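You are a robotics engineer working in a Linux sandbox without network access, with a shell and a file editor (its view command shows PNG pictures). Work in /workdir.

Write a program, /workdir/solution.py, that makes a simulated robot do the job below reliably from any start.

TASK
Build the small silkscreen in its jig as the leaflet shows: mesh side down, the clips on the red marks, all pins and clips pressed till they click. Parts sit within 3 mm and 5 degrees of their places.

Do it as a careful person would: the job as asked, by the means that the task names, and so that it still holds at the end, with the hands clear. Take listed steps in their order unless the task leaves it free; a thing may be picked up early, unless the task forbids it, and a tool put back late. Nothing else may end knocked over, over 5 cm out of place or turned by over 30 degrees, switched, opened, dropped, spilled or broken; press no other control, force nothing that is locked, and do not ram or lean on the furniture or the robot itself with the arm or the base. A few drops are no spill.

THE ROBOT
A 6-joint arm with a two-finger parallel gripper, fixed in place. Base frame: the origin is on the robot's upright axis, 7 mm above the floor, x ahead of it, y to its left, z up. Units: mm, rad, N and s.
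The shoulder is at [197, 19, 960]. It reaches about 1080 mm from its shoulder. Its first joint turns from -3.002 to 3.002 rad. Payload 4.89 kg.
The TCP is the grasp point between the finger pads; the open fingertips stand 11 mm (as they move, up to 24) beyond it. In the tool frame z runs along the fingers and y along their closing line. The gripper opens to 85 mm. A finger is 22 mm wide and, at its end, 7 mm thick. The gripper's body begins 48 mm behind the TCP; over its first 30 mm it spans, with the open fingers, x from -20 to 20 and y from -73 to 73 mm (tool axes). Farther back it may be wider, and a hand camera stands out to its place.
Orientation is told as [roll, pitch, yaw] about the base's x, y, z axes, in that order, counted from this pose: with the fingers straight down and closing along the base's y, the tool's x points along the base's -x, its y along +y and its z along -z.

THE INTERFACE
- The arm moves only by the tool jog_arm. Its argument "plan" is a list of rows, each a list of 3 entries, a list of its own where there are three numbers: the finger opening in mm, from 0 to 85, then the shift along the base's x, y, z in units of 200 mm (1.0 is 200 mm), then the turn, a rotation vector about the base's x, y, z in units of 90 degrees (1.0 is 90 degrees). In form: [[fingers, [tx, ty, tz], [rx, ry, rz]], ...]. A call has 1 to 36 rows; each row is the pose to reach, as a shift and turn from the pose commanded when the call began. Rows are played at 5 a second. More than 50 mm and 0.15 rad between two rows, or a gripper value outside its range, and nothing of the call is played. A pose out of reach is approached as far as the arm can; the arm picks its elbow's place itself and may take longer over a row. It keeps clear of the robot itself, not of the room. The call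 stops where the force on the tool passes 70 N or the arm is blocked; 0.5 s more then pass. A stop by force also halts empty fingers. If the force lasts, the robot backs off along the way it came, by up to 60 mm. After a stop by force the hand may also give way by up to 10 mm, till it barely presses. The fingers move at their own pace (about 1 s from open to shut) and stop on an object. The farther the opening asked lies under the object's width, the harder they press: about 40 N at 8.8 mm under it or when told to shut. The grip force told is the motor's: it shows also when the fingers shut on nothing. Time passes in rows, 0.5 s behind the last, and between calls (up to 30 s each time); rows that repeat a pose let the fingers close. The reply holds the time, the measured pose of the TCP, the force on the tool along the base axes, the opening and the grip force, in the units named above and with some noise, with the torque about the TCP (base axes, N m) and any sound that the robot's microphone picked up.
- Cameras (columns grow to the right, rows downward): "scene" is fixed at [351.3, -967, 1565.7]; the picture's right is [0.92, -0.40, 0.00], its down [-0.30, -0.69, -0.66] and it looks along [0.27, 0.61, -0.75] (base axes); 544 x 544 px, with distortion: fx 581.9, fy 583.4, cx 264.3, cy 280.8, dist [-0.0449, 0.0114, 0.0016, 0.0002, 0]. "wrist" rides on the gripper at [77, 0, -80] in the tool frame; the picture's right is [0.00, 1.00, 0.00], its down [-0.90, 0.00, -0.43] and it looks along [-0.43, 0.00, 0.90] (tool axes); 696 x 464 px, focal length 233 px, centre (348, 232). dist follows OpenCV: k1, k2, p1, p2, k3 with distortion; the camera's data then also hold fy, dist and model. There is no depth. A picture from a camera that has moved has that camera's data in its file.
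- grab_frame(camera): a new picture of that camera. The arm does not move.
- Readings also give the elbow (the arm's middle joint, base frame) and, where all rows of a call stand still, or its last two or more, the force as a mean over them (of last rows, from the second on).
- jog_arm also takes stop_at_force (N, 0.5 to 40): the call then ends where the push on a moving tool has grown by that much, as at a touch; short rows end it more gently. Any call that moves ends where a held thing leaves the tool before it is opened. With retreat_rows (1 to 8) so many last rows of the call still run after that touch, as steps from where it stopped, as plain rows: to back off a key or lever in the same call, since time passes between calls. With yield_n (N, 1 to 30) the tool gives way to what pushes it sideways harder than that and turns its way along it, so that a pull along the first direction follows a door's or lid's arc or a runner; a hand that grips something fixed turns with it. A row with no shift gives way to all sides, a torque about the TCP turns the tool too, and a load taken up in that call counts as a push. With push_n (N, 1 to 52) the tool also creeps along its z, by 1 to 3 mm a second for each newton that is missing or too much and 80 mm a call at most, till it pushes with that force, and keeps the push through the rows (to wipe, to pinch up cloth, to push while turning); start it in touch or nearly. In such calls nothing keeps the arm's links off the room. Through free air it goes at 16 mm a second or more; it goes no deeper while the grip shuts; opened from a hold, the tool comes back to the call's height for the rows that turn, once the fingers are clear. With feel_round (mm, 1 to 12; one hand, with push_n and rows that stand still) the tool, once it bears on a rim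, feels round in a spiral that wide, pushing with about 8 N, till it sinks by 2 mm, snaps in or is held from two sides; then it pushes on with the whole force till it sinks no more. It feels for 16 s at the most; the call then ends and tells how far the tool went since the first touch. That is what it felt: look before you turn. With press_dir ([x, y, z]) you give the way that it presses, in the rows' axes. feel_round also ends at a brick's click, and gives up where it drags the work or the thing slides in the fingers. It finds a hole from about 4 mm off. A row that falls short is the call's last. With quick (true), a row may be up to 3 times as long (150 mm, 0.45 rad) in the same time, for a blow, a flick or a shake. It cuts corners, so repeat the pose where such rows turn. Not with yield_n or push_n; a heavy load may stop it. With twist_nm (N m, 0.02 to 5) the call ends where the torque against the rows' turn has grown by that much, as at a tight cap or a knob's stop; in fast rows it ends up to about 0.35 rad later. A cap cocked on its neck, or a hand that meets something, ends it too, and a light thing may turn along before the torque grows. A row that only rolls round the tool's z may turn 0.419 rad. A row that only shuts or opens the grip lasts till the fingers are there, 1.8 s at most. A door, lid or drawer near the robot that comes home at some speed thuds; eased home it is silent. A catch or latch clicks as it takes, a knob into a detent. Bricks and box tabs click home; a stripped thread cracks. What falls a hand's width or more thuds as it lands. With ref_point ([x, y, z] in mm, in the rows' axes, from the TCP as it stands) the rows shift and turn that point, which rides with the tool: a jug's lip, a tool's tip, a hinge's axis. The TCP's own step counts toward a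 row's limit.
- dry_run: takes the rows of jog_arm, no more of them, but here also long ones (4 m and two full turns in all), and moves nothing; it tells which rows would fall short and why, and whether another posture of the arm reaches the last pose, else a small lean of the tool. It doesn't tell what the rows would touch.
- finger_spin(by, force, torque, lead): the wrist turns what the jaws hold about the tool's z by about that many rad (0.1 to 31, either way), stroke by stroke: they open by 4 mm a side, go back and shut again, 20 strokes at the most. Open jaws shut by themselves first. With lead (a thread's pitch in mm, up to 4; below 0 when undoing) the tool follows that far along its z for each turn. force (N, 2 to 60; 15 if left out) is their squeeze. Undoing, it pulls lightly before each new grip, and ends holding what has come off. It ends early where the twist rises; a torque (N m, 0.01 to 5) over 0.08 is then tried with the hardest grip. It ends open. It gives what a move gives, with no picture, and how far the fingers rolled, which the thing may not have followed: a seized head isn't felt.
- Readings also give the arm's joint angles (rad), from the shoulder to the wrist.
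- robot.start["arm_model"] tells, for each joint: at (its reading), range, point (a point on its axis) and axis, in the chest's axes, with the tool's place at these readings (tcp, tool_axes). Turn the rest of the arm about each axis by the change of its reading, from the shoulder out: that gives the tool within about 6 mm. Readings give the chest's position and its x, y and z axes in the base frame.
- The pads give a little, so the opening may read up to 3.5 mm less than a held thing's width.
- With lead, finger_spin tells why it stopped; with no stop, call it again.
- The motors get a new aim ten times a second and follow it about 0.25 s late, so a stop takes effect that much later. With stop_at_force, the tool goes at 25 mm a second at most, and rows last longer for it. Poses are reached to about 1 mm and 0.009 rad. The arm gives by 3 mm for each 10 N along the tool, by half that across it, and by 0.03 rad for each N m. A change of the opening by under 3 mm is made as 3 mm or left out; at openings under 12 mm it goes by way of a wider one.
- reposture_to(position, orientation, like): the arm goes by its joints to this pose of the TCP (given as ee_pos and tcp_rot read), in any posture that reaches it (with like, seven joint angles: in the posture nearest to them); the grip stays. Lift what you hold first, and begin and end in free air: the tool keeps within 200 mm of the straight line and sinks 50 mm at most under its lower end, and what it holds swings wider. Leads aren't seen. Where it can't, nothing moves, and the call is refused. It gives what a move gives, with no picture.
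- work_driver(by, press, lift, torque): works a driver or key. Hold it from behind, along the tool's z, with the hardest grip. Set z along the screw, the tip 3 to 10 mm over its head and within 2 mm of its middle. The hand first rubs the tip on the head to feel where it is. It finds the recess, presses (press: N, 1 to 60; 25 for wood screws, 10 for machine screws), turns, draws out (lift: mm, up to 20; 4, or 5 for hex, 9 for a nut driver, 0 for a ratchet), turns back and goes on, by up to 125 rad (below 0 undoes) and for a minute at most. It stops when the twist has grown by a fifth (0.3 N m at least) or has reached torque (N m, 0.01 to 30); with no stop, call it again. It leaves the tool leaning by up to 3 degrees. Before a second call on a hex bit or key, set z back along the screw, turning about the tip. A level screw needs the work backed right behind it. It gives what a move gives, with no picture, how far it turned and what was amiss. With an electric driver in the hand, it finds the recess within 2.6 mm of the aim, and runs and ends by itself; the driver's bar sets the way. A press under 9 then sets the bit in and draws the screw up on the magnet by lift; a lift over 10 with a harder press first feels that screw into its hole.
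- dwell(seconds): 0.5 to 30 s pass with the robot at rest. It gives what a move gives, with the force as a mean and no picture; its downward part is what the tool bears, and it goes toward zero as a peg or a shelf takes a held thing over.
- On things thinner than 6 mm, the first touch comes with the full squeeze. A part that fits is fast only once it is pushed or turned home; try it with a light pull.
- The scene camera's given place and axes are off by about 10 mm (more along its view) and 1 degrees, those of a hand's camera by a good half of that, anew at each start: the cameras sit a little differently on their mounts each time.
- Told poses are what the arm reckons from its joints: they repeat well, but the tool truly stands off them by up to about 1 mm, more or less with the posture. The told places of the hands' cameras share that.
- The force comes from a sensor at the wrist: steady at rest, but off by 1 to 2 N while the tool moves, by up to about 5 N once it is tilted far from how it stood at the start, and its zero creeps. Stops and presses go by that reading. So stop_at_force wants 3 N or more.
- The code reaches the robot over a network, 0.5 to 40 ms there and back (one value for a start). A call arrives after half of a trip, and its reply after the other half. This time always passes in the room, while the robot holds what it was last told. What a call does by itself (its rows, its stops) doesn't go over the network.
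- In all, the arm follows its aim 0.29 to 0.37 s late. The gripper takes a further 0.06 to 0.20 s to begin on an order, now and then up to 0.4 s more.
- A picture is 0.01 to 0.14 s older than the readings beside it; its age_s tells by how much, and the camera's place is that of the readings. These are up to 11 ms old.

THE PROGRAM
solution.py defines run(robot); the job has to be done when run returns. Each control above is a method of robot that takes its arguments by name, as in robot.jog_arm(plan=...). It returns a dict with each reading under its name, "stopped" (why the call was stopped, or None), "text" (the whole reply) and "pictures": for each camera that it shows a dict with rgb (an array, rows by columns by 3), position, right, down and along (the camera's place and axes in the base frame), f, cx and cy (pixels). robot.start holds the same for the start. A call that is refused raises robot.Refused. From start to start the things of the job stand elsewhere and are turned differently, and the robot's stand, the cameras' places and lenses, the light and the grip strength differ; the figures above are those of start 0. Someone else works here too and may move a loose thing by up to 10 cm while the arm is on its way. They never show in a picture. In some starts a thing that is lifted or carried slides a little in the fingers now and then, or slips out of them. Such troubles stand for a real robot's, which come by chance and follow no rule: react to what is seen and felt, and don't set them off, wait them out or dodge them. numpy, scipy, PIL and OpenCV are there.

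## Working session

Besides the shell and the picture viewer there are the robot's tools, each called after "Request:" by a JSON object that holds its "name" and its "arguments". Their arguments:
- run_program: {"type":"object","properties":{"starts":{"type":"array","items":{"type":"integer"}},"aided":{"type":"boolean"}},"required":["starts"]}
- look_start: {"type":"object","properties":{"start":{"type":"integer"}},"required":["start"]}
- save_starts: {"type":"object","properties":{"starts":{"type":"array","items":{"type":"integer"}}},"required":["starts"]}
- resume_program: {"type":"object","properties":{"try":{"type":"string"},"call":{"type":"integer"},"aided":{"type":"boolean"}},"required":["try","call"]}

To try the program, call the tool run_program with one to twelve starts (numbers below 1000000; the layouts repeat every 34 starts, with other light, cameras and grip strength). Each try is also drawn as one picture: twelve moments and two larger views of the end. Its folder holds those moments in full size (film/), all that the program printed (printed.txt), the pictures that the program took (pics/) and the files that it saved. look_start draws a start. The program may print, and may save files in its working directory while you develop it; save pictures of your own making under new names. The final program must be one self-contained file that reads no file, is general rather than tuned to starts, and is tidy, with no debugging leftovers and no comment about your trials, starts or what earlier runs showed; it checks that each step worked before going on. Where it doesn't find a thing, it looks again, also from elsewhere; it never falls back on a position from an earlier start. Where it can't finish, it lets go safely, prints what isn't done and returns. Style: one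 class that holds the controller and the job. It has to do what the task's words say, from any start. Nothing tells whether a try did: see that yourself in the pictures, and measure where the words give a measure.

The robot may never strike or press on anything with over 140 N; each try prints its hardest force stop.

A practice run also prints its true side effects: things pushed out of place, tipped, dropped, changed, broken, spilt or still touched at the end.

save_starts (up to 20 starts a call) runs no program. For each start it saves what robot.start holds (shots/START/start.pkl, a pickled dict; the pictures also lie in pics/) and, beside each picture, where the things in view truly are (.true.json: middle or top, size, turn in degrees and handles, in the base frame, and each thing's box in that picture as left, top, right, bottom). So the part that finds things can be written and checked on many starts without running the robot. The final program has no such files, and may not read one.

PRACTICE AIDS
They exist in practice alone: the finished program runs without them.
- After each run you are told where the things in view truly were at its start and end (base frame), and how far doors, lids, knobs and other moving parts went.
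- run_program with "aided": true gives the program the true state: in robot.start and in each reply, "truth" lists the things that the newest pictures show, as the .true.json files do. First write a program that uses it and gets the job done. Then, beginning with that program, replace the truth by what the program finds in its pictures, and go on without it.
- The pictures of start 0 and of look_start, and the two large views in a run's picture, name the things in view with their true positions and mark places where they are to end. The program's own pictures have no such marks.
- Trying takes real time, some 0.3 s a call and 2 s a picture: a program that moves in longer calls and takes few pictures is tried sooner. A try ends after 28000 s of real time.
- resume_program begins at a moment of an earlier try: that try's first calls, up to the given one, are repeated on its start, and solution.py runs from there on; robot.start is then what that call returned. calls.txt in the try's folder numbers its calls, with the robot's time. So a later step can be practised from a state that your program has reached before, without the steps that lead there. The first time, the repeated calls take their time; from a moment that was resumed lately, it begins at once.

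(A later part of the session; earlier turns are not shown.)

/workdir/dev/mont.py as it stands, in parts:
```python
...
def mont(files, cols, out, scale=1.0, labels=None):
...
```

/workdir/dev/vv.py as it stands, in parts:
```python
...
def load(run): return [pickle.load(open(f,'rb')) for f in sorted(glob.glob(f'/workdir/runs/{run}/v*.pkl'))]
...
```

```bash
cd /workdir; cat dev/vv.py; cat dev/meas2.py; cat dev/t2.py; cat dev/x4.py; cat dev/mont.py
```

```text
import pickle,glob,numpy as np,cv2,sys
from scipy.spatial.transform import Rotation as Rot
sys.path.insert(0,'/workdir/dev')
from mont import mont
np.set_printoptions(precision=3,suppress=True,linewidth=160)
def load(run): return [pickle.load(open(f,'rb')) for f in sorted(glob.glob(f'/workdir/runs/{run}/v*.pkl'))]
X0=np.array([1.7654,-5.7465,-1.8748,-0.3219,-0.1351,0.5922])
def cam(v,x=X0):
    c=v['pic']; C=np.array([c['right'],c['down'],c['along']]).T
    return c['position']+C@x[:3], C@Rot.from_rotvec(x[3:6]/100).as_matrix()
def proj(v,P,x=X0):
    o,C=cam(v,x); Q=(np.asarray(P,float)-o)@C
    return Q[...,:2]/Q[...,2:]*232.7+[348,232]
def crop(v,P,half=40,S=6,gam=0.7):
    u=proj(v,P); im=v['pic']['rgb'][:,:,::-1]
    A=np.array([[S,0,-(u[0]-half)*S],[0,S,-(u[1]-half)*S]])
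    return ((cv2.warpAffine(im,A,(2*half*S,2*half*S),flags=cv2.INTER_CUBIC)/255.)**gam*255).astype(np.uint8)
def ortho(v,c,yaw,z,ex,ey,S,x=X0):
    a=np.arange(-ex,ex,1/S); b=-np.arange(-ey,ey,1/S)
    A,B=np.meshgrid(a,b); cs,sn=np.cos(yaw),np.sin(yaw)
    P=np.dstack([c[0]+cs*A-sn*B,c[1]+sn*A+cs*B,np.full_like(A,z)])
    u=proj(v,P,x).astype(np.float32)
    return cv2.remap(v['pic']['rgb'][:,:,::-1].copy(),u[...,0],u[...,1],cv2.INTER_CUBIC)
def grid(im,ex,ey,S,st=10):
    im=((im/255.)**0.75*255).astype(np.uint8).copy()
    for a in range(-int(ex//st)*st,int(ex)+1,st):
        for b in range(-int(ey//st)*st,int(ey)+1,st):
            cv2.circle(im,(int(round((a+ex)*S)),int(round((ey-b)*S))),2 if a%50==0 and b%50==0 else 1,(255,0,255),-1)
    return im
import sys; sys.path.insert(0,'/workdir/dev')
from meas import *
import meas, vv
V=load('006_start0')[:29]
p0,x0,dv=pickle.load(open('dev/jig0.pkl','rb')); X0[:]=x0
U=[0,0,1]
def longbar(p,K):
    S=rect(p['sh'],p['w'],0)
    for s in (1,-1):
        S+=[seg([s*p['l'],-p['w'],-p['d']],[s*p['l'],p['w'],-p['d']],U,[s,0,0])]+[seg([s*(p['sh']+3),t*p['w'],-p['d']],[s*p['l'],t*p['w'],-p['d']],U,[0,t,0]) for t in (1,-1)]
    return place(samp(S,[([s*p['hx'],0,-p['d']],p['hr']) for s in (1,-1)],K),p['x'],p['y'],p['z'],p['a'])
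def shortbar(p,K):
    S=rect(p['l'],p['w'],0)
    for s in (1,-1):
      for t in (1,-1):
        n=[0,t,0]; S+=[seg([s*p['sh'],t*p['w'],-10],[s*p['sh'],t*p['w'],-20],n,n),seg([s*p['sh'],t*p['w'],-p['d']],[s*p['l'],t*p['w'],-p['d']],n,n)]
    return place(samp(S,[([s*p['hx'],0,0],p['hr']) for s in (1,-1)],K),p['x'],p['y'],p['z'],p['a'])
def panel(p,K):
    S=rect(p['l'],p['w'],0)+rect(p['li'],p['wi'],0,sg=-1)
    for s in (1,-1):
      for t in (1,-1):
        for e in (1,-1): S+=[seg([s*p['mx']+e*p['ml'],t*51,0],[s*p['mx']+e*p['ml'],t*57,0],U,U)]
    return place(samp(S,[],K),p['x'],p['y'],p['z'],p['a'])
def clip(p,K):
    S=rect(p['l'],p['w'],0)
    for s in (1,-1):
      for t in (1,-1):
        n=[s,0,0]; S+=[seg([s*p['l'],t*p['wi'],-4],[s*p['l'],t*p['wi'],-14],n,n),seg([s*p['l'],t*p['w'],-4],[s*p['l'],t*p['w'],-14],n,n)]
      S+=[seg([s*p['l'],-13,-p['d']],[s*p['l'],13,-p['d']],n,n)]
    return place(samp(S,[],K),p['x'],p['y'],p['z'],p['a'])
sig=dict(a=.03,x=2,y=2,z=2)
r=np.radians; RR=(4,3,2.5,2,1.5,1.5,1.5); pv=(0.15,0.03)
for c in ((687,-241,-1),(541,-201,96)):
    fit(V,longbar,dict(x=c[0],y=c[1],z=753,a=r(c[2]),l=105,w=11,sh=82.5,d=10,hx=94,hr=4.1),sig,RR,pv)
for c in ((470,-180,-83),(724,-95,-162)):
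    fit(V,shortbar,dict(x=c[0],y=c[1],z=753,a=r(c[2]),l=80,w=11,sh=57.5,d=10,hx=69,hr=4.1),sig,RR,pv)
p,x,dv,K=fit(V,panel,dict(x=739,y=-644,z=753,a=r(-86),l=82,w=57,li=76,wi=51,mx=38,ml=11),sig,(6,5)+RR,pv)
draw(V,panel(p,K),x,dv,[27,28],'view/a.png')
for c in ((509,-599,-42),(578,-451,-140),(541,-676,50),(621,-587,-82)):
    fit(V,clip,dict(x=c[0],y=c[1],z=748,a=r(c[2]),l=12,w=18,wi=15,d=3),sig,RR,pv)
ims=[grid(ortho(V[j],c[:2],np.radians(c[2]),c[3],20,14,12),20,14,12,2) for j,c in ((17,(490,-292,74,741)),(18,(490,-292,74,741)),(9,(558,-518,9+90,740)),(8,(558,-518,99,740)),(20,(493,-485,0,740)),(21,(493,-485,0,740)),(14,(634,-189,-22,740)),(10,(558,-518,99,740)))]
mont(ims,4,'view/b.png')
import sys,pickle,time; sys.path.insert(0,'/workdir/dev')
exec(open('/workdir/src/a_head.py').read())
from mont import mont
def mkview(c):
    return SimpleNamespace(rgb=c['rgb'],cam=pose(c['position'],np.array([c['right'],c['down'],c['along']]).T),f=np.array([c['f'],c.get('fy',c['f'])]),c=np.array([c['cx'],c['cy']]),dist=c.get('dist'))
def project(v,P):
    Q=apply(inverse(v.cam),P); n=Q[...,:2]/np.maximum(Q[...,2:],1.0)
    if v.dist is not None:
        r2=np.minimum((n**2).sum(-1,keepdims=True),1.0); n=n*(1+v.dist[0]*r2+v.dist[1]*r2**2)
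    return n*v.f+v.c
def rectify(v,img,frame,xs,ys):
    G=np.dstack([*np.meshgrid(xs,ys),np.zeros((len(ys),len(xs)))]); u=project(v,apply(frame,G)).astype(np.float32)
    ok=(u[...,0]>0)&(u[...,1]>0)&(u[...,0]<img.shape[1]-1)&(u[...,1]<img.shape[0]-1)
    return cv2.remap(img,u[...,0],u[...,1],cv2.INTER_LINEAR,borderMode=cv2.BORDER_REPLICATE),ok
def find(v,step=4.0):
    L=np.log(cv2.GaussianBlur(v.rgb.astype(np.float32),(0,0),0.7)+8)
    xs=np.arange(-1100,1101,step)
    I,ok=rectify(v,L,pose([0,0,BENCH_GUESS+15]),xs,xs)
    green=(I[...,1]-I[...,0])*ok; warm=(I[...,0]-I[...,2])*ok
    k=np.arange(-140,141,step); best=(-9,)
    gx,gy=np.meshgrid(k,k)
    mean=lambda im,m: cv2.filter2D(im,-1,(m/m.sum()).astype(np.float32))
    for a in np.arange(0,np.pi,np.radians(4)):
        su,sw=gx*np.cos(a)+gy*np.sin(a),-gx*np.sin(a)+gy*np.cos(a); u,w=abs(su),abs(sw)
        guide=(u<119)&(w<94)&(u>75)&(w>50)&((u>106)|(w>81)); wood=(u<100)&(w<75)
        inner=mean(green,wood); spread=np.sqrt(np.maximum(mean(green**2,wood)-inner**2,0))
        S=np.min([mean(green,guide&(su*s>0)&(sw*t>0)) for s,t in CORNERS],0)-inner-2*spread
        S=np.minimum(S,mean(warm,wood)-mean(warm,guide))*(mean(ok.astype(np.float32),wood|guide)>0.97)
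        i=np.unravel_index(S.argmax(),S.shape)
        if S[i]>best[0]: best=(S[i],xs[i[1]],xs[i[0]],a)
        allS=S if a==0 else np.maximum(allS,S)
    gx,gy=np.meshgrid(xs,xs); second=allS[np.hypot(gx-best[1],gy-best[2])>60].max()
    return best,second
if __name__=='__main__':
  out={}; ims=[]; np.set_printoptions(suppress=True)
  for s in range(34):
    d=pickle.load(open(f'shots/{s}/start.pkl','rb')); v=mkview(d['pictures']['scene']); t=time.time()
    b,sec=find(v); print(s,np.round(b,2),round(float(sec),2),end='; ')
    a=b[3] if (rot(Z*b[3])@Y)@[b[1]-60,b[2],0]>0 else b[3]-np.pi
    out[s]=F=pose([b[1],b[2],750],Z*a)
    ims.append(rectify(v,v.rgb[:,:,::-1].copy(),F,np.arange(-450,520,3.),np.arange(250,-330,-3.))[0])
  mont(ims,6,'view/a.png')
  pickle.dump(out,open('dev/jigs.pkl','wb'))
  import json
  for nm in ['long','short','pin','clip','mesh']:
    P=np.array([apply(inverse(out[s]),x['centre']) for s in range(34) for x in json.load(open(f'shots/{s}/pics/000_scene.true.json'))['things'] if nm in x['name']]); print(); print(nm,P.min(0).round(),P.max(0).round(),end='')
def run(robot):
    a = Arm(robot)
    a.move([650, -400, 850], tool(0), hold=3)
    def step(d, w, n=1):
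        a.take(robot.jog_arm(plan=[[85, (np.array(d) / 200).tolist(), (np.array(w) / (np.pi / 2)).tolist()]] * n))
    p0, R0 = a.p.copy(), a.R.copy(); q0 = np.array(a.o['joint angles'])
    c = np.zeros(6)
    def go(d, w, n=1):
        step(d, w, n); c[:] += np.r_[d, w]
        print(np.round(c[:3], 2), np.round(c[3:] * 1000, 1), '|', np.round(a.p - p0, 1), np.round(rvec(a.R @ R0.T) * 1000), np.round((np.array(a.o['joint angles']) - q0)[[0, 1, 3, 4, 5, 6]] * 1000))
    Z = [0, 0, 0]
    go(Z, Z)
    for s in [1] * 7 + [-1] * 8: go(Z, [0, 0, s * 0.002])
    for s in [1] * 7 + [-1] * 7: go([s * 0.25, 0, 0], Z)
    for s in [1] * 5 + [-1] * 5: go(Z, [s * 0.002, 0, 0])
    for s in [-1] * 8: go([0, 0, 2 * s], Z)
    for s in [1] * 3: go([0, 0, 2 * s], Z)
import sys, cv2, numpy as np
def mont(files, cols, out, scale=1.0, labels=None):
    ims=[cv2.imread(f) if isinstance(f,str) else f for f in files]
    ims=[cv2.resize(i,None,fx=scale,fy=scale,interpolation=cv2.INTER_AREA if scale<1 else cv2.INTER_CUBIC) for i in ims]
    h=max(i.shape[0] for i in ims); w=max(i.shape[1] for i in ims)
    rows=(len(ims)+cols-1)//cols
    M=np.zeros((rows*h,cols*w,3),np.uint8)
    for k,i in enumerate(ims):
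        r,c=divmod(k,cols)
        M[r*h:r*h+i.shape[0],c*w:c*w+i.shape[1]]=i
        t=str(labels[k]) if labels is not None else str(k)
        cv2.putText(M,t,(c*w+3,r*h+16),0,0.55,(0,255,255),2)
    cv2.imwrite(out,M)
```

View /workdir/start0/pics/000_scene.png

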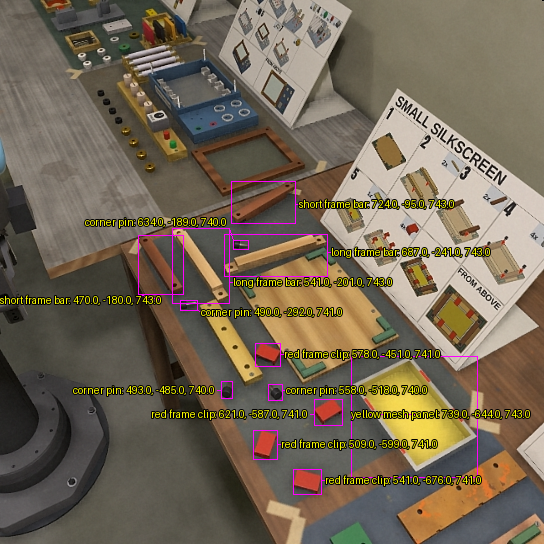

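```bash
cd /workdir; cat dev/meas.py; cat shots/0/pics/000_scene.true.json | head -c 2500; echo; cat runs/007_start0/printed.txt | head -60
```

```text
import sys; sys.path.insert(0,'/workdir/dev')
from vv import *
def rz(a): return Rot.from_rotvec([0,0,a]).as_matrix()
def prep(v):
    if 'L' not in v:
        I=v['pic']['rgb'].astype(np.float32)
        L=np.sqrt(cv2.GaussianBlur(I,(0,0),0.6)+5)
        v['L']=L@np.array([[.58,1.6,1.0],[.58,-1.6,1.0],[.58,0,-2.0]],np.float32)
        m=np.ones(I.shape[:2],np.uint8)
        for sg in (1,-1):
            pts=np.array([[-82,45],[-82,95],[-100,150],[-105,232],[-348,232],[-300,190],[-240,135],[-180,125],[-140,75],[-110,45]])*[sg,1]+[346,232]
            cv2.fillPoly(m,[pts],0)
        m[425:]=0; v['m']=m
def seg(a,b,n1,n2,st=3.0,trim=1.5):
    a,b=np.array(a,float),np.array(b,float); l=np.linalg.norm(b-a); t=(b-a)/l
    return a,b,n1,n2,trim
def samp(segs,circs,counts=None):
    P,T,N1,N2,K=[],[],[],[],[]
    for i,(a,b,n1,n2,trim) in enumerate(segs):
        l=np.linalg.norm(b-a); t=(b-a)/l; n=counts[i] if counts else max(2,min(25,int(l/3)))
        s=np.linspace(trim,l-trim,n); P.append(a+s[:,None]*t); T.append(np.tile(t,(n,1))); N1.append(np.tile(n1,(n,1))); N2.append(np.tile(n2,(n,1))); K.append(n)
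    for c,r in circs:
        a=np.arange(12)*np.pi/6; e=np.c_[np.cos(a),np.sin(a),0*a]
        P.append(np.array(c)+r*e); T.append(np.c_[-e[:,1],e[:,0],0*a]); N1.append(np.tile([0,0,1],(12,1))); N2.append(N1[-1])
    return [np.vstack(x).astype(float) for x in (P,T,N1,N2)]+[K]
def rect(hx,hy,z,c=(0,0),sg=1):
    U=[0,0,1]; x,y=c
    return [seg([x-hx,y+s*hy,z],[x+hx,y+s*hy,z],U,[0,s*sg,0]) for s in (1,-1)]+[seg([x+s*hx,y-hy,z],[x+s*hx,y+hy,z],U,[s*sg,0,0]) for s in (1,-1)]
def search(v,P,T,r,x):
    u=proj(v,P,x); t=proj(v,P+T*.5,x)-u; t/=np.linalg.norm(t,axis=1,keepdims=True); n=np.c_[-t[:,1],t[:,0]]
    s=np.arange(-r-1,r+1.01,0.5); w=np.array([-1.5,0,1.5])
    G=(u[:,None,None]+s[None,:,None,None]*n[:,None,None]+w[None,None,:,None]*t[:,None,None]).astype(np.float32).reshape(len(u),-1,2)
    pr=cv2.remap(v['L'],G[...,0],G[...,1],cv2.INTER_LINEAR).reshape(len(u),len(s),3,3).mean(2)
    ok=cv2.remap(v['m'],G[...,0],G[...,1],cv2.INTER_NEAREST).min(1)>0
    g=np.linalg.norm(pr[:,2:]-pr[:,:-2],axis=2); s=s[1:-1]
    pk=(g[:,1:-1]>=g[:,2:])&(g[:,1:-1]>=g[:,:-2])
    k=np.argmax(g[:,1:-1]*pk*np.exp(-.5*(s[1:-1]/(r*.6))**2),1)+1; i=np.arange(len(u))
    a,b,c=g[i,k-1],g[i,k],g[i,k+1]; d=s[k]+0.25*(a-c)/np.minimum(a-2*b+c,-1e-6)
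    ok&=(b>0.35)&pk[i,k-1]
    return u+d[:,None]*n,n,ok
def fit(V,model,p0,sig,radii=(6,4,2.5,2,1.5,1.5),pv=(0.4,0.1),cal=None,X=None):
    names=list(p0); x=np.array([p0[k] for k in names],float); nv=len(V); m=len(x)
    z=np.zeros(m+6+6*nv); z[:m]=x; z[m:m+6]=X0; z0=z.copy()
    S=np.r_[[sig.get(k,2.0) for k in names],[5,5,5,1,1,1] if cal else [1e-4]*6,np.tile([pv[0]]*3+[pv[1]]*3,nv)]
    K=model(p0,None)[4]
    for v in V: prep(v)
    for r in radii:
        M=model(dict(zip(names,z[:m])),K); dP=[]
        for k in range(m):
            y=z[:m].copy(); y[k]+=1e-4; dP.append((model(dict(zip(names,y)),K)[0]-M[0])/1e-4)
        H=np.diag(1/S**2); b=(z0-z)/S**2; E=[]
        for j,v in enumerate(V):
            xc=z[m:m+6]+z[m+6+6*j:m+12+6*j]; o,C=cam(v,xc); d=o-M[0]; dn=d/np.linalg.norm(d,axis=1,keepdims=True)
            vis=(((dn*M[2]).sum(1)>0.05)|((dn*M[3]).sum(1)>0.05))&(-dn@C[:,2]>0.3)&(np.linalg.norm(d,axis=1)<330)
            if vis.sum()<5: continue
            P=M[0][vis]; q,n,ok=search(v,P,M[1][vis],r,xc); u=proj(v,P,xc); e=((q-u)*n).sum(1)
            J=np.zeros((len(P),len(z)))
            for k in range(m): J[:,k]=((proj(v,P+dP[k][vis]*1e-4,xc)-u)*n).sum(1)/1e-4
            for k in range(6):
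                y=xc.copy(); y[k]+=1e-3; J[:,m+k]=J[:,m+6+6*j+k]=((proj(v,P,y)-u)*n).sum(1)/1e-3
            w=ok/(1+(e/(r*0.25))**2)/0.7**2; H+=J.T@(J*w[:,None]); b+=J.T@(w*e); E.append(e[ok])
        z+=np.linalg.solve(H,b)
    sd=np.sqrt(np.diag(np.linalg.inv(H)))
    print(' '.join(f'{k}={a:.3f}({s:.2f})' for k,a,s in zip(names,z,sd))); E=np.concatenate(E); print('med',np.median(abs(E)),len(E),'cal',z[m:m+6],sd[m:m+6])
    return dict(zip(names,z[:m])),z[m:m+6],z[m+6:].reshape(-1,6),K
def place(M,x,y,z,yaw):
    R=rz(yaw); return [M[0]@R.T+[x,y,z],M[1]@R.T,M[2]@R.T,M[3]@R.T,M[4]]
def join(Ms): return [np.vstack([m[i] for m in Ms]) for i in range(4)]+[[m[4] for m in Ms]]
def jig(p,K):
    U=[0,0,1]; S=[]
    for s in (1,-1):
        S+=[seg([-70,s*p['by'],0],[70,s*p['by'],0],U,U),seg([s*p['bx'],-45,0],[s*p['bx'],45,0],U,U)]
        for t in (1,-1):
            gx,gy=p['gx'],p['gy']
            S+=[seg([s*p['ex'],t*gy,0],[s*gx,t*gy,0],[0,-t,0],[0,-t,0]),seg([s*gx,t*p['ey'],0],[s*gx,t*gy,0],[-s,0,0],[-s,0,0])]
            S+=[seg([s*p['ex'],t*gy,0],[s*p['ex'],t*(gy+p['gw']),0],[-s,0,0],[-s,0,0]),seg([s*gx,t*p['ey'],0],[s*(gx+p['gw']),t*p['ey'],0],[0,-t,0],[0,-t,0])]
            S+=[seg([s*p['ex'],t*gy,p['gh']],[s*gx,t*gy,p['gh']],[0,t,0],[0,t,0]),seg([s*gx,t*p['ey'],p['gh']],[s*gx,t*gy,p['gh']],[s,0,0],[s,0,0])]
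    C=[([s*p['sx'],t*p['sy'],0.3],p['sr']) for s in (1,-1) for t in (1,-1)]
    A=place(samp(S,C,K and K[0]),p['x'],p['y'],p['z'],p['a'])
    B=samp(rect(p['rx'],p['ry'],0),[([k*p['hp'],0,0],p['hr']) for k in (-1.5,-.5,.5,1.5)],K and K[1])
    return join([A,place(B,p['X'],p['Y'],p['Z'],p['A'])])
def draw(V,M,x,dv,idx,out,cols=2,S=1.4):
    ims=[]
    for j in idx:
        im=cv2.resize(V[j]['pic']['rgb'][:,:,::-1],None,fx=S,fy=S,interpolation=cv2.INTER_CUBIC)
        for u in proj(V[j],M[0],x+dv[j]):
            if abs(u).max()<2000: cv2.circle(im,tuple(np.round((u+.5)*S-.5).astype(int).tolist()),1,(255,0,255),-1)
        ims.append(im)
    mont(ims,cols,out)
if __name__=='__main__':
    V=load('006_start0')[:25]
    p=dict(x=694.5,y=-395,z=741.5,a=np.radians(-85.2),bx=121,by=97,gx=106,gy=81,ex=76,ey=51,gw=12,gh=6,sx=55,sy=89,sr=3.7,rx=88,ry=16,hp=43,hr=4.3,X=528.5,Y=-396.5,Z=752,A=np.radians(-85.2))
    sig=dict(a=.05,A=.05,x=10,y=10,z=10,X=10,Y=10,Z=10)
    p,x,dv,K=fit(V,jig,p,sig,radii=(9,8,6,4,3),cal=True)
    p,x,dv,K=fit(V,jig,p,sig,radii=(4,3,2.5,2,1.5,1.5,1.5),cal=True)
    print(dv.std(0)); print(np.degrees(p['a']),np.degrees(p['A']),rz(p['a']).T@[p['X']-p['x'],p['Y']-p['y'],0])
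    draw(V,jig(p,K),x,dv,[1,8,13,20],'view/a.png')
    pickle.dump((p,x,dv),open('dev/jig0.pkl','wb'))
{"time_s": 0.0, "things": [{"name": "long frame bar", "centre": [687.0, -241.0, 743.0], "size": [210.0, 22.0, 20.0], "yaw": -1.0, "tilt": 0, "foot_top_z": [733.0, 753.0], "box": [224, 234, 327, 276]}, {"name": "short frame bar", "centre": [470.0, -180.0, 743.0], "size": [160.0, 22.0, 20.0], "yaw": -83.0, "tilt": 0, "foot_top_z": [733.0, 753.0], "box": [138, 235, 183, 294]}, {"name": "long frame bar", "centre": [541.0, -201.0, 743.0], "size": [210.0, 22.0, 20.0], "yaw": 96.0, "tilt": 0, "foot_top_z": [733.0, 753.0], "box": [172, 228, 229, 303]}, {"name": "short frame bar", "centre": [724.0, -95.0, 743.0], "size": [160.0, 22.0, 20.0], "yaw": -162.0, "tilt": 0, "foot_top_z": [733.0, 753.0], "box": [231, 181, 295, 223]}, {"name": "yellow mesh panel", "centre": [739.0, -644.0, 743.0], "size": [164.0, 114.0, 20.0], "yaw": -86.0, "tilt": 0, "foot_top_z": [733.0, 753.0], "box": [351, 356, 477, 477]}, {"name": "corner pin", "centre": [493.0, -485.0, 740.0], "size": [16.0, 16.0, 29.0], "yaw": 90.0, "tilt": 76, "foot_top_z": [728.0, 752.0], "box": [221, 381, 232, 398]}, {"name": "corner pin", "centre": [490.0, -292.0, 741.0], "size": [16.0, 16.0, 29.0], "yaw": 164.0, "tilt": 91, "foot_top_z": [733.0, 750.0], "box": [180, 300, 197, 310]}, {"name": "corner pin", "centre": [634.0, -189.0, 740.0], "size": [16.0, 16.0, 29.0], "yaw": -22.0, "tilt": 76, "foot_top_z": [729.0, 751.0], "box": [233, 240, 248, 249]}, {"name": "corner pin", "centre": [558.0, -518.0, 740.0], "size": [16.0, 16.0, 29.0], "yaw": 99.0, "tilt": 76, "foot_top_z": [729.0, 751.0], "box": [268, 384, 282, 400]}, {"name": "red frame clip", "centre": [509.0, -599.0, 741.0], "size": [24.0, 36.0, 15.0], "yaw": -42.0, "tilt":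 0, "foot_top_z": [733.0, 748.0], "box": [253, 430, 277, 459]}, {"name": "red frame clip", "centre": [578.0, -451.0, 741.0], "size": [24.0, 36.0, 15.0], "yaw": -140.0, "tilt": 0, "foot_top_z": [733.0, 748.0], "box": [255, 343, 280, 366]}, {"name": "red frame clip", "centre": [541.0, -676.0, 741.0], "size": [24.0, 36.0, 15.0], "yaw": 50.0, "tilt": 0, "foot_top_z": [733.0, 748.0], "box": [293, 469, 321, 494]}, {"name": "red frame clip", "centre": [621.0, -587.0, 741.0], "size": [24.0, 36.0, 15.0], "yaw": -82.0, "tilt": 0, "foot_top_z": [733.0, 748.0], "box": [314, 399, 342, 425]}]}
   fine 0 [0.     0.26   0.0448] [ 0.002 -0.     0.004]
   fine 1 [0.     0.26   0.0448] [ 0.002 -0.    -0.005]
   fine 2 [0.     0.36   0.0448] [-0.007   0.0031  0.004 ]
   fine 3 [0.     0.26   0.0448] [ 0.002 -0.    -0.005]
   fine 4 [-0.4    -0.74    0.2448] [-0.0021 -0.007   0.003 ]
   fine 5 [ 0.9     0.16   -1.1552] [ 0.0021  0.004  -0.005 ]
at [-0.6    -0.54    0.4448] t: 13.7 | ee_pos: [687.1, -241.8, 764.4] | tcp_rot: [0.002, 0.002, -0.01] | wrist_force: [0.4, 0.0, -0.4] | moment: [-0.01, 0.04, 0.01] | width: 36.7 | gripper_force: 0.1
grip [-0.6    -0.54    0.7448] t: 15.3 | ee_pos: [687.1, -241.8, 764.7] | tcp_rot: [0.002, 0.002, -0.01] | wrist_force: [-0.1, 0.1, 1.0] | mean force: [0.22, 0.28, 0.4] | moment: [0.03, -0.07, 0.03] | width: 21.9 | gripper_force: 39.7
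   fine 0 [-0.5406 -0.1382 -0.2552] [-0.0052  0.0026 -0.0025]
   fine 1 [ 0.4594 -0.6382 -0.1552] [ 0.003   0.0002 -0.0025]
   fine 2 [-0.0406  0.5618  0.4448] [ 0.003   0.0002 -0.0025]
   fine 3 [-0.4406 -0.5382  0.2448] [-0.0043  0.0036  0.0065]
   fine 4 [ 0.9594  0.0618 -0.1552] [ 0.004   0.0003 -0.0025]
   fine 5 [-0.5406 -0.4382 -0.0552] [-0.0087 -0.0047 -0.0025]
stopped stopped in row 9: the force on the tool changed by as much as was asked; the commanded pose now lies on the row's line, as far along as the tool got
set [0.0594 0.3618 0.9448] t: 34.5 | ee_pos: [764.5, -389.4, 773.9] | tcp_rot: [-0.004, 0.002, -1.489] | wrist_force: [-0.1, 0.3, 0.2] | moment: [-0.11, 0.0, -0.01] | width: 21.9 | gripper_force: 39.7 | stopped in row 9: the force on the tool changed by as much as was asked; the commanded pose now lies on the row's line, as far along as the tool got
open [0.0594 0.4618 0.9448] t: 35.9 | ee_pos: [764.5, -389.3, 773.9] | tcp_rot: [-0.004, 0.002, -1.489] | wrist_force: [0.0, 0.2, 0.1] | mean force: [-0.07, 0.24, 0.02] | moment: [-0.01, 0.0, 0.0] | width: 33.5 | gripper_force: 0.0
   fine 0 [0.04   0.3    0.0448] [ 0.      0.     -0.0004]
   fine 1 [0.14   0.3    0.2448] [ 0.      0.     -0.0004]
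   fine 2 [0.04   0.3    0.1448] [ 0.      0.     -0.0004]
   fine 3 [-0.36   -1.     -0.1552] [ 0.      0.     -0.0004]
   fine 4 [-0.06    0.1     0.1448] [ 0.      0.     -0.0004]
stopped stopped in row 5: the force on the tool changed by as much as was asked; the commanded pose now lies on the row's line, as far along as the tool got
at [ 0.44    0.2    11.5448] t: 46.0 | ee_pos: [542.4, -200.8, 775.5] | tcp_rot: [0.002, 0.0, -1.461] | wrist_force: [-1.6, 1.1, 5.6] | moment: [0.09, -0.18, 0.0] | width: 36.7 | gripper_force: 0.2 | stopped in row 5: the force on the tool changed by as much as was asked; the commanded pose now lies on the row's line, as far along as the tool got
grip [ 0.44    0.5    12.7448] t: 47.9 | ee_pos: [542.4, -200.5, 776.7] | tcp_rot: [0.0, 0.0, -1.461] | wrist_force: [-0.7, 0.1, 3.4] | mean force: [-0.33, 0.1, 2.63] | moment: [0.07, 0.0, 0.01] | width: 0.0 | gripper_force: 29.9
stopped stopped in row 2: the held thing left the tool; the commanded pose is now the measured one
   fine 0 [ 0.6006  0.8382 -0.3552] [0.007  0.0006 0.0045]
   fine 1 [-0.3994 -0.2618 -0.2552] [-0.0047 -0.0034 -0.0045]
   fine 2 [-0.2994 -0.2618 -0.3552] [-0.0023  0.0038  0.0045]
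   fine 3 [0.3006 0.6382 0.7448] [ 0.007   0.0006 -0.0045]
   fine 4 [ 0.0006 -0.1618 -0.3552] [-0.0047 -0.0044 -0.0045]
   fine 5 [ 0.1006 -0.1618 -0.3552] [-0.0023  0.0038  0.0035]
set [ 0.2006 -0.2618 -2.2552] t: 65.2 | ee_pos: [626.3, -401.3, 770.7] | tcp_rot: [0.007, 0.003, -1.485] | wrist_force: [0.1, -0.5, 0.4] | moment: [0.07, 0.02, 0.01] | width: 0.0 | gripper_force: 32.3
open [ 0.2006 -0.2618 -2.1552] t: 66.8 | ee_pos: [626.3, -401.3, 770.8] | tcp_rot: [0.007, 0.003, -1.485] | wrist_force: [0.0, -0.5, 0.7] | mean force: [-0.04, -0.32, 0.55] | moment: [0.08, 0.02, 0.01] | width: 34.0 | gripper_force: 0.0
   fine 0 [0.04   0.1    0.2448] [0.0037 0.0025 0.004 ]
   fine 1 [-0.16    0.3     0.3448] [-0.0087 -0.0031  0.004 ]
   fine 2 [ 0.44   -0.4    -0.5552] [ 0.004   0.0005 -0.004 ]
   fine 3 [ 0.64   -0.3     0.4448] [ 0.0037  0.0025 -0.004 ]
   fine 4 [-0.46    0.      0.5448] [0.003  0.0004 0.004 ]
   fine 5 [-0.36    0.     -0.5552] [-0.0087 -0.0031  0.004 ]
at [ 0.04    0.2    -0.1552] t: 77.9 | ee_pos: [470.9, -180.0, 763.8] | tcp_rot: [-0.002, 0.003, -1.451] | wrist_force: [0.2, 0.4, -0.5] | moment: [-0.06, 0.05, 0.02] | width: 36.7 | gripper_force: 0.0
grip [ 0.04    0.3    -0.0552] t: 79.3 | ee_pos: [470.9, -179.9, 763.9] | tcp_rot: [-0.002, 0.003, -1.451] | wrist_force: [0.2, 0.6, -0.5] | mean force: [0.32, 0.46, -0.17] | moment: [-0.08, 0.04, 0.01] | width: 21.9 | gripper_force: 39.9
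   fine 0 [ 0.2688  1.0883 -0.3552] [ 0.0016  0.0051 -0.0013]
   fine 1 [ 0.2688 -0.3117  0.4448] [-0.0018 -0.0032 -0.0013]
   fine 2 [ 0.3688 -0.4117  0.6448] [-0.0018 -0.0032 -0.0013]
   fine 3 [-0.4312 -0.0117 -0.4552] [ 0.011   0.0009 -0.0013]
   fine 4 [-0.6312  0.3883  0.1448] [-0.009  -0.0008  0.0057]
   fine 5 [ 0.3688 -0.3117  0.0448] [ 0.0027  0.0042 -0.0023]
set [ 0.6688  0.0883 -0.3552] t: 98.6 | ee_pos: [703.6, -489.3, 772.6] | tcp_rot: [0.0, 0.002, 0.08] | wrist_force: [-1.7, 2.4, 6.0] | moment: [-0.03, -0.11, -0.18] | width: 21.9 | gripper_force: 40.0
open [ 0.7688  0.1883 -0.3552] t: 100.5 | ee_pos: [703.7, -489.2, 772.6] | tcp_rot: [0.0, 0.002, 0.08] | wrist_force: [0.3, 0.0, -0.2] | mean force: [0.21, -0.02, -0.35] | moment: [0.01, 0.05, 0.0] | width: 34.0 | gripper_force: 0.0
   fine 0 [0.3    0.1    0.0448] [0.0019 0.0006 0.0054]
   fine 1 [-0.1    -1.     -0.0552] [0.0019 0.0006 0.0054]
   fine 2 [0.2    0.2    0.0448] [ 0.0019  0.0006 -0.0036]
   fine 3 [0.2    0.3    0.0448] [-0.0044  0.0039 -0.0036]
   fine 4 [0.2    0.3    0.1448] [-0.0016 -0.0079  0.0074]
   fine 5 [-0.5    -0.7     0.0448] [ 0.0019  0.0006 -0.0036]
at [ 0.2     0.4    -0.6552] t: 112.1 | ee_pos: [724.7, -94.4, 763.3] | tcp_rot: [0.002, 0.0, 0.309] | wrist_force: [0.5, 0.2, -0.3] | moment: [-0.02, 0.06, 0.01] | width: 36.7 | gripper_force: 0.0
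grip [0.6    0.4    0.5448] t: 113.8 | ee_pos: [725.1, -94.4, 764.5] | tcp_rot: [0.002, 0.0, 0.309] | wrist_force: [0.4, 0.2, -0.1] | mean force: [0.3, 0.42, -0.08] | moment: [-0.04, 0.06, 0.0] | width: 21.9 | gripper_force: 39.6
   fine 0 [-0.6088  0.2117  0.1448] [ 0.0056 -0.0066  0.0037]
   fine 1 [ 0.2912 -0.3883 -0.1552] [ 0.0016  0.0051 -0.0043]
```

```bash
cd /workdir; time python dev/t2.py >/dev/null; python - <<'E'
import cv2
im=cv2.imread('view/a.png'); print(im.shape)
E
```

```text
(1164, 1944, 3)
real	2m11.914s
user	2m11.044s
sys	0m0.463s
```

View /workdir/view/a.png

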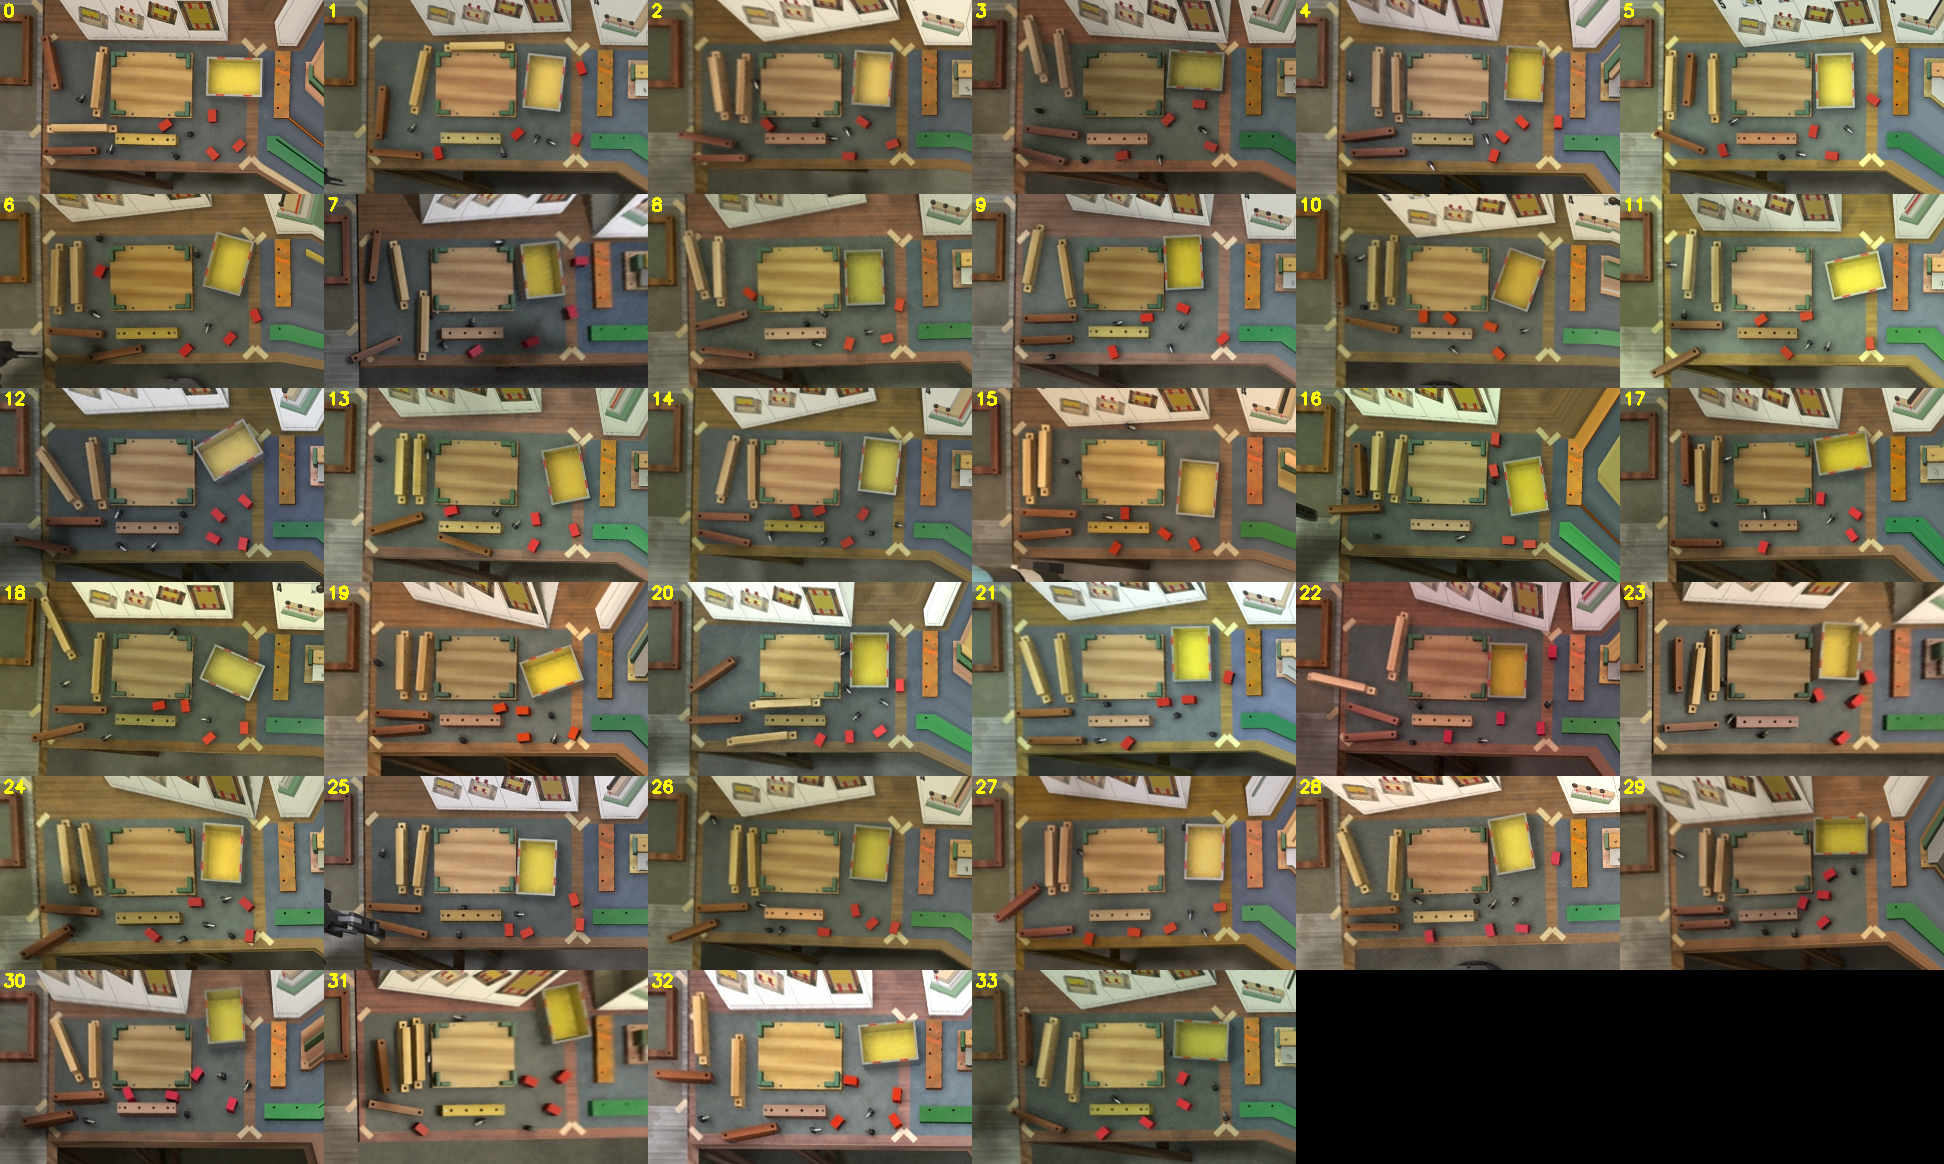

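```bash
cd /workdir; python - <<'E'
import sys; sys.path.insert(0,'dev')
from vv import *
V=load('006_start0'); W=load('007_start0'); print(len(V),len(W))
mont([V[i]['pic']['rgb'][:,:,::-1] for i in (1,8,13,17,20,27)],2,'view/a.png',1.3,labels=[1,8,13,17,20,27])
import pickle
for s in range(34):
    d=pickle.load(open(f'shots/{s}/start.pkl','rb'))
    print(s,d['ee_pos'],np.round(d['joint angles'],2),d['chest position'],d['tcp_rot'])
E
```

```text
33 16
0 [257.2, -439.1, 1054.6] [-1.43 -0.05  0.    1.84  1.8   1.57 -1.43] [0.1, 0.1, 960.0] [0.0, 0.0, -0.002]
1 [399.1, 180.3, 1045.6] [ 0.13 -0.3   0.    2.07  1.77  1.57  0.13] [-0.1, 0.0, 960.0] [0.0, 0.0, 0.0]
2 [237.9, -573.7, 969.3] [-1.5   0.3   0.    1.68  1.97  1.57 -1.5 ] [0.0, 0.2, 960.0] [0.002, 0.0, 0.002]
3 [408.6, -207.9, 1030.9] [-0.87 -0.23  0.    2.06  1.83  1.57 -0.87] [-0.2, 0.1, 960.0] [-0.002, 0.003, -0.005]
4 [452.3, -95.1, 994.6] [-0.58 -0.2   0.    2.14  1.94  1.57 -0.58] [-0.0, 0.1, 959.8] [-0.002, 0.0, 0.003]
5 [527.5, 190.8, 1052.1] [0.12 0.01 0.   1.79 1.8  1.57 0.12] [0.0, -0.2, 959.9] [0.0, 0.0, 0.0]
6 [436.0, 288.0, 997.1] [ 0.37 -0.02  0.    1.97  1.95  1.57  0.36] [0.1, -0.1, 959.9] [0.0, 0.002, 0.002]
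7 [505.1, -240.6, 1046.6] [-0.76  0.02  0.    1.8   1.82  1.57 -0.76] [0.1, 0.1, 959.9] [-0.002, 0.0, 0.002]
8 [618.8, -54.4, 1060.1] [-0.34  0.14  0.    1.63  1.77  1.57 -0.34] [-0.1, -0.0, 960.2] [0.0, 0.0, 0.0]
9 [564.7, -158.9, 1084.2] [-0.56  0.06  0.    1.66  1.72  1.57 -0.56] [0.1, -0.0, 960.0] [0.0, 0.0, 0.0]
10 [560.6, -4.9, 1035.1] [-0.28  0.01  0.    1.84  1.85  1.57 -0.28] [0.2, -0.0, 960.0] [0.0, 0.0, -0.002]
11 [515.5, -264.9, 1037.1] [-0.78  0.08  0.    1.77  1.84  1.57 -0.78] [0.2, 0.1, 960.1] [0.0, 0.0, 0.002]
12 [483.2, 293.7, 997.6] [0.34 0.08 0.   1.87 1.95 1.57 0.34] [-0.1, -0.0, 959.9] [0.0, 0.0, 0.0]
13 [157.6, 405.0, 996.9] [ 1.01 -0.17  0.    2.11  1.94  1.57  1.01] [-0.1, -0.0, 959.9] [0.0, 0.0, 0.0]
14 [183.6, -428.2, 990.7] [-1.6  -0.09  0.    2.05  1.97  1.57 -1.59] [0.1, 0.0, 960.1] [-0.003, 0.0, -0.002]
15 [277.5, -571.4, 997.5] [-1.43  0.3   0.    1.6   1.9   1.57 -1.43] [0.2, 0.1, 960.0] [0.0, 0.0, 0.002]
16 [318.0, -476.8, 1056.7] [-1.32  0.1   0.    1.69  1.79  1.57 -1.32] [-0.0, 0.2, 960.0] [0.0, 0.0, -0.004]
17 [640.9, -36.2, 1033.0] [-0.3   0.21  0.    1.62  1.83  1.57 -0.3 ] [0.0, 0.1, 960.0] [-0.001, -0.002, 0.0]
18 [40.3, -594.0, 990.6] [-1.83  0.26  0.    1.66  1.93  1.57 -1.83] [0.0, -0.0, 960.2] [-0.002, 0.0, -0.002]
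19 [-4.7, -460.7, 1015.4] [-2.   -0.06  0.    1.96  1.9   1.57 -2.  ] [-0.0, 0.1, 959.9] [0.0, 0.0, 0.0]
20 [320.0, -344.4, 1039.9] [-1.24 -0.16  0.    1.99  1.82  1.57 -1.24] [0.0, -0.1, 960.0] [-0.002, 0.0, 0.0]
21 [633.4, 28.5, 1078.2] [-0.19  0.17  0.    1.55  1.72  1.57 -0.19] [-0.1, 0.3, 960.0] [0.0, 0.0, 0.0]
22 [566.6, -237.9, 1000.2] [-0.68  0.18  0.    1.75  1.93  1.57 -0.68] [-0.0, 0.0, 959.9] [-0.002, 0.0, 0.002]
23 [602.0, 174.8, 1082.8] [0.08 0.15 0.   1.56 1.71 1.57 0.08] [0.0, 0.1, 960.1] [0.0, 0.0, 0.0]
24 [331.8, 438.3, 996.1] [0.75 0.08 0.   1.87 1.95 1.57 0.75] [-0.1, 0.0, 960.0] [0.0, 0.0, 0.002]
25 [329.7, -342.9, 1072.5] [-1.22 -0.17  0.    1.9   1.74  1.57 -1.22] [0.1, -0.1, 959.9] [0.0, 0.0, 0.0]
26 [575.4, 73.3, 1083.0] [-0.12  0.04  0.    1.69  1.72  1.57 -0.12] [-0.1, -0.0, 959.8] [0.002, 0.0, 0.002]
27 [509.8, -39.8, 1021.6] [-0.39 -0.1   0.    1.98  1.88  1.57 -0.39] [0.1, 0.0, 960.0] [0.002, 0.0, -0.001]
28 [3.7, -552.0, 1065.0] [-1.92  0.13  0.    1.64  1.76  1.57 -1.92] [0.0, -0.2, 959.9] [0.0, 0.0, 0.0]
29 [516.5, -210.4, 1043.5] [-0.7   0.01  0.    1.82  1.83  1.57 -0.7 ] [-0.3, 0.1, 960.0] [-0.002, 0.0, 0.0]
30 [331.4, -280.5, 990.2] [-1.15 -0.24  0.    2.17  1.94  1.57 -1.15] [0.0, 0.1, 959.9] [0.0, 0.0, 0.0]
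31 [317.9, 490.8, 1088.3] [0.84 0.12 0.   1.59 1.7  1.57 0.84] [0.2, 0.0, 960.1] [-0.002, -0.002, 0.004]
32 [36.0, -479.4, 1086.8] [-1.9  -0.06  0.    1.78  1.71  1.57 -1.9 ] [-0.0, -0.0, 959.9] [0.0, 0.0, 0.0]
33 [338.7, -416.8, 1072.4] [-1.25 -0.    0.    1.76  1.75  1.57 -1.25] [-0.0, 0.1, 960.1] [0.0, 0.0, 0.0]
```

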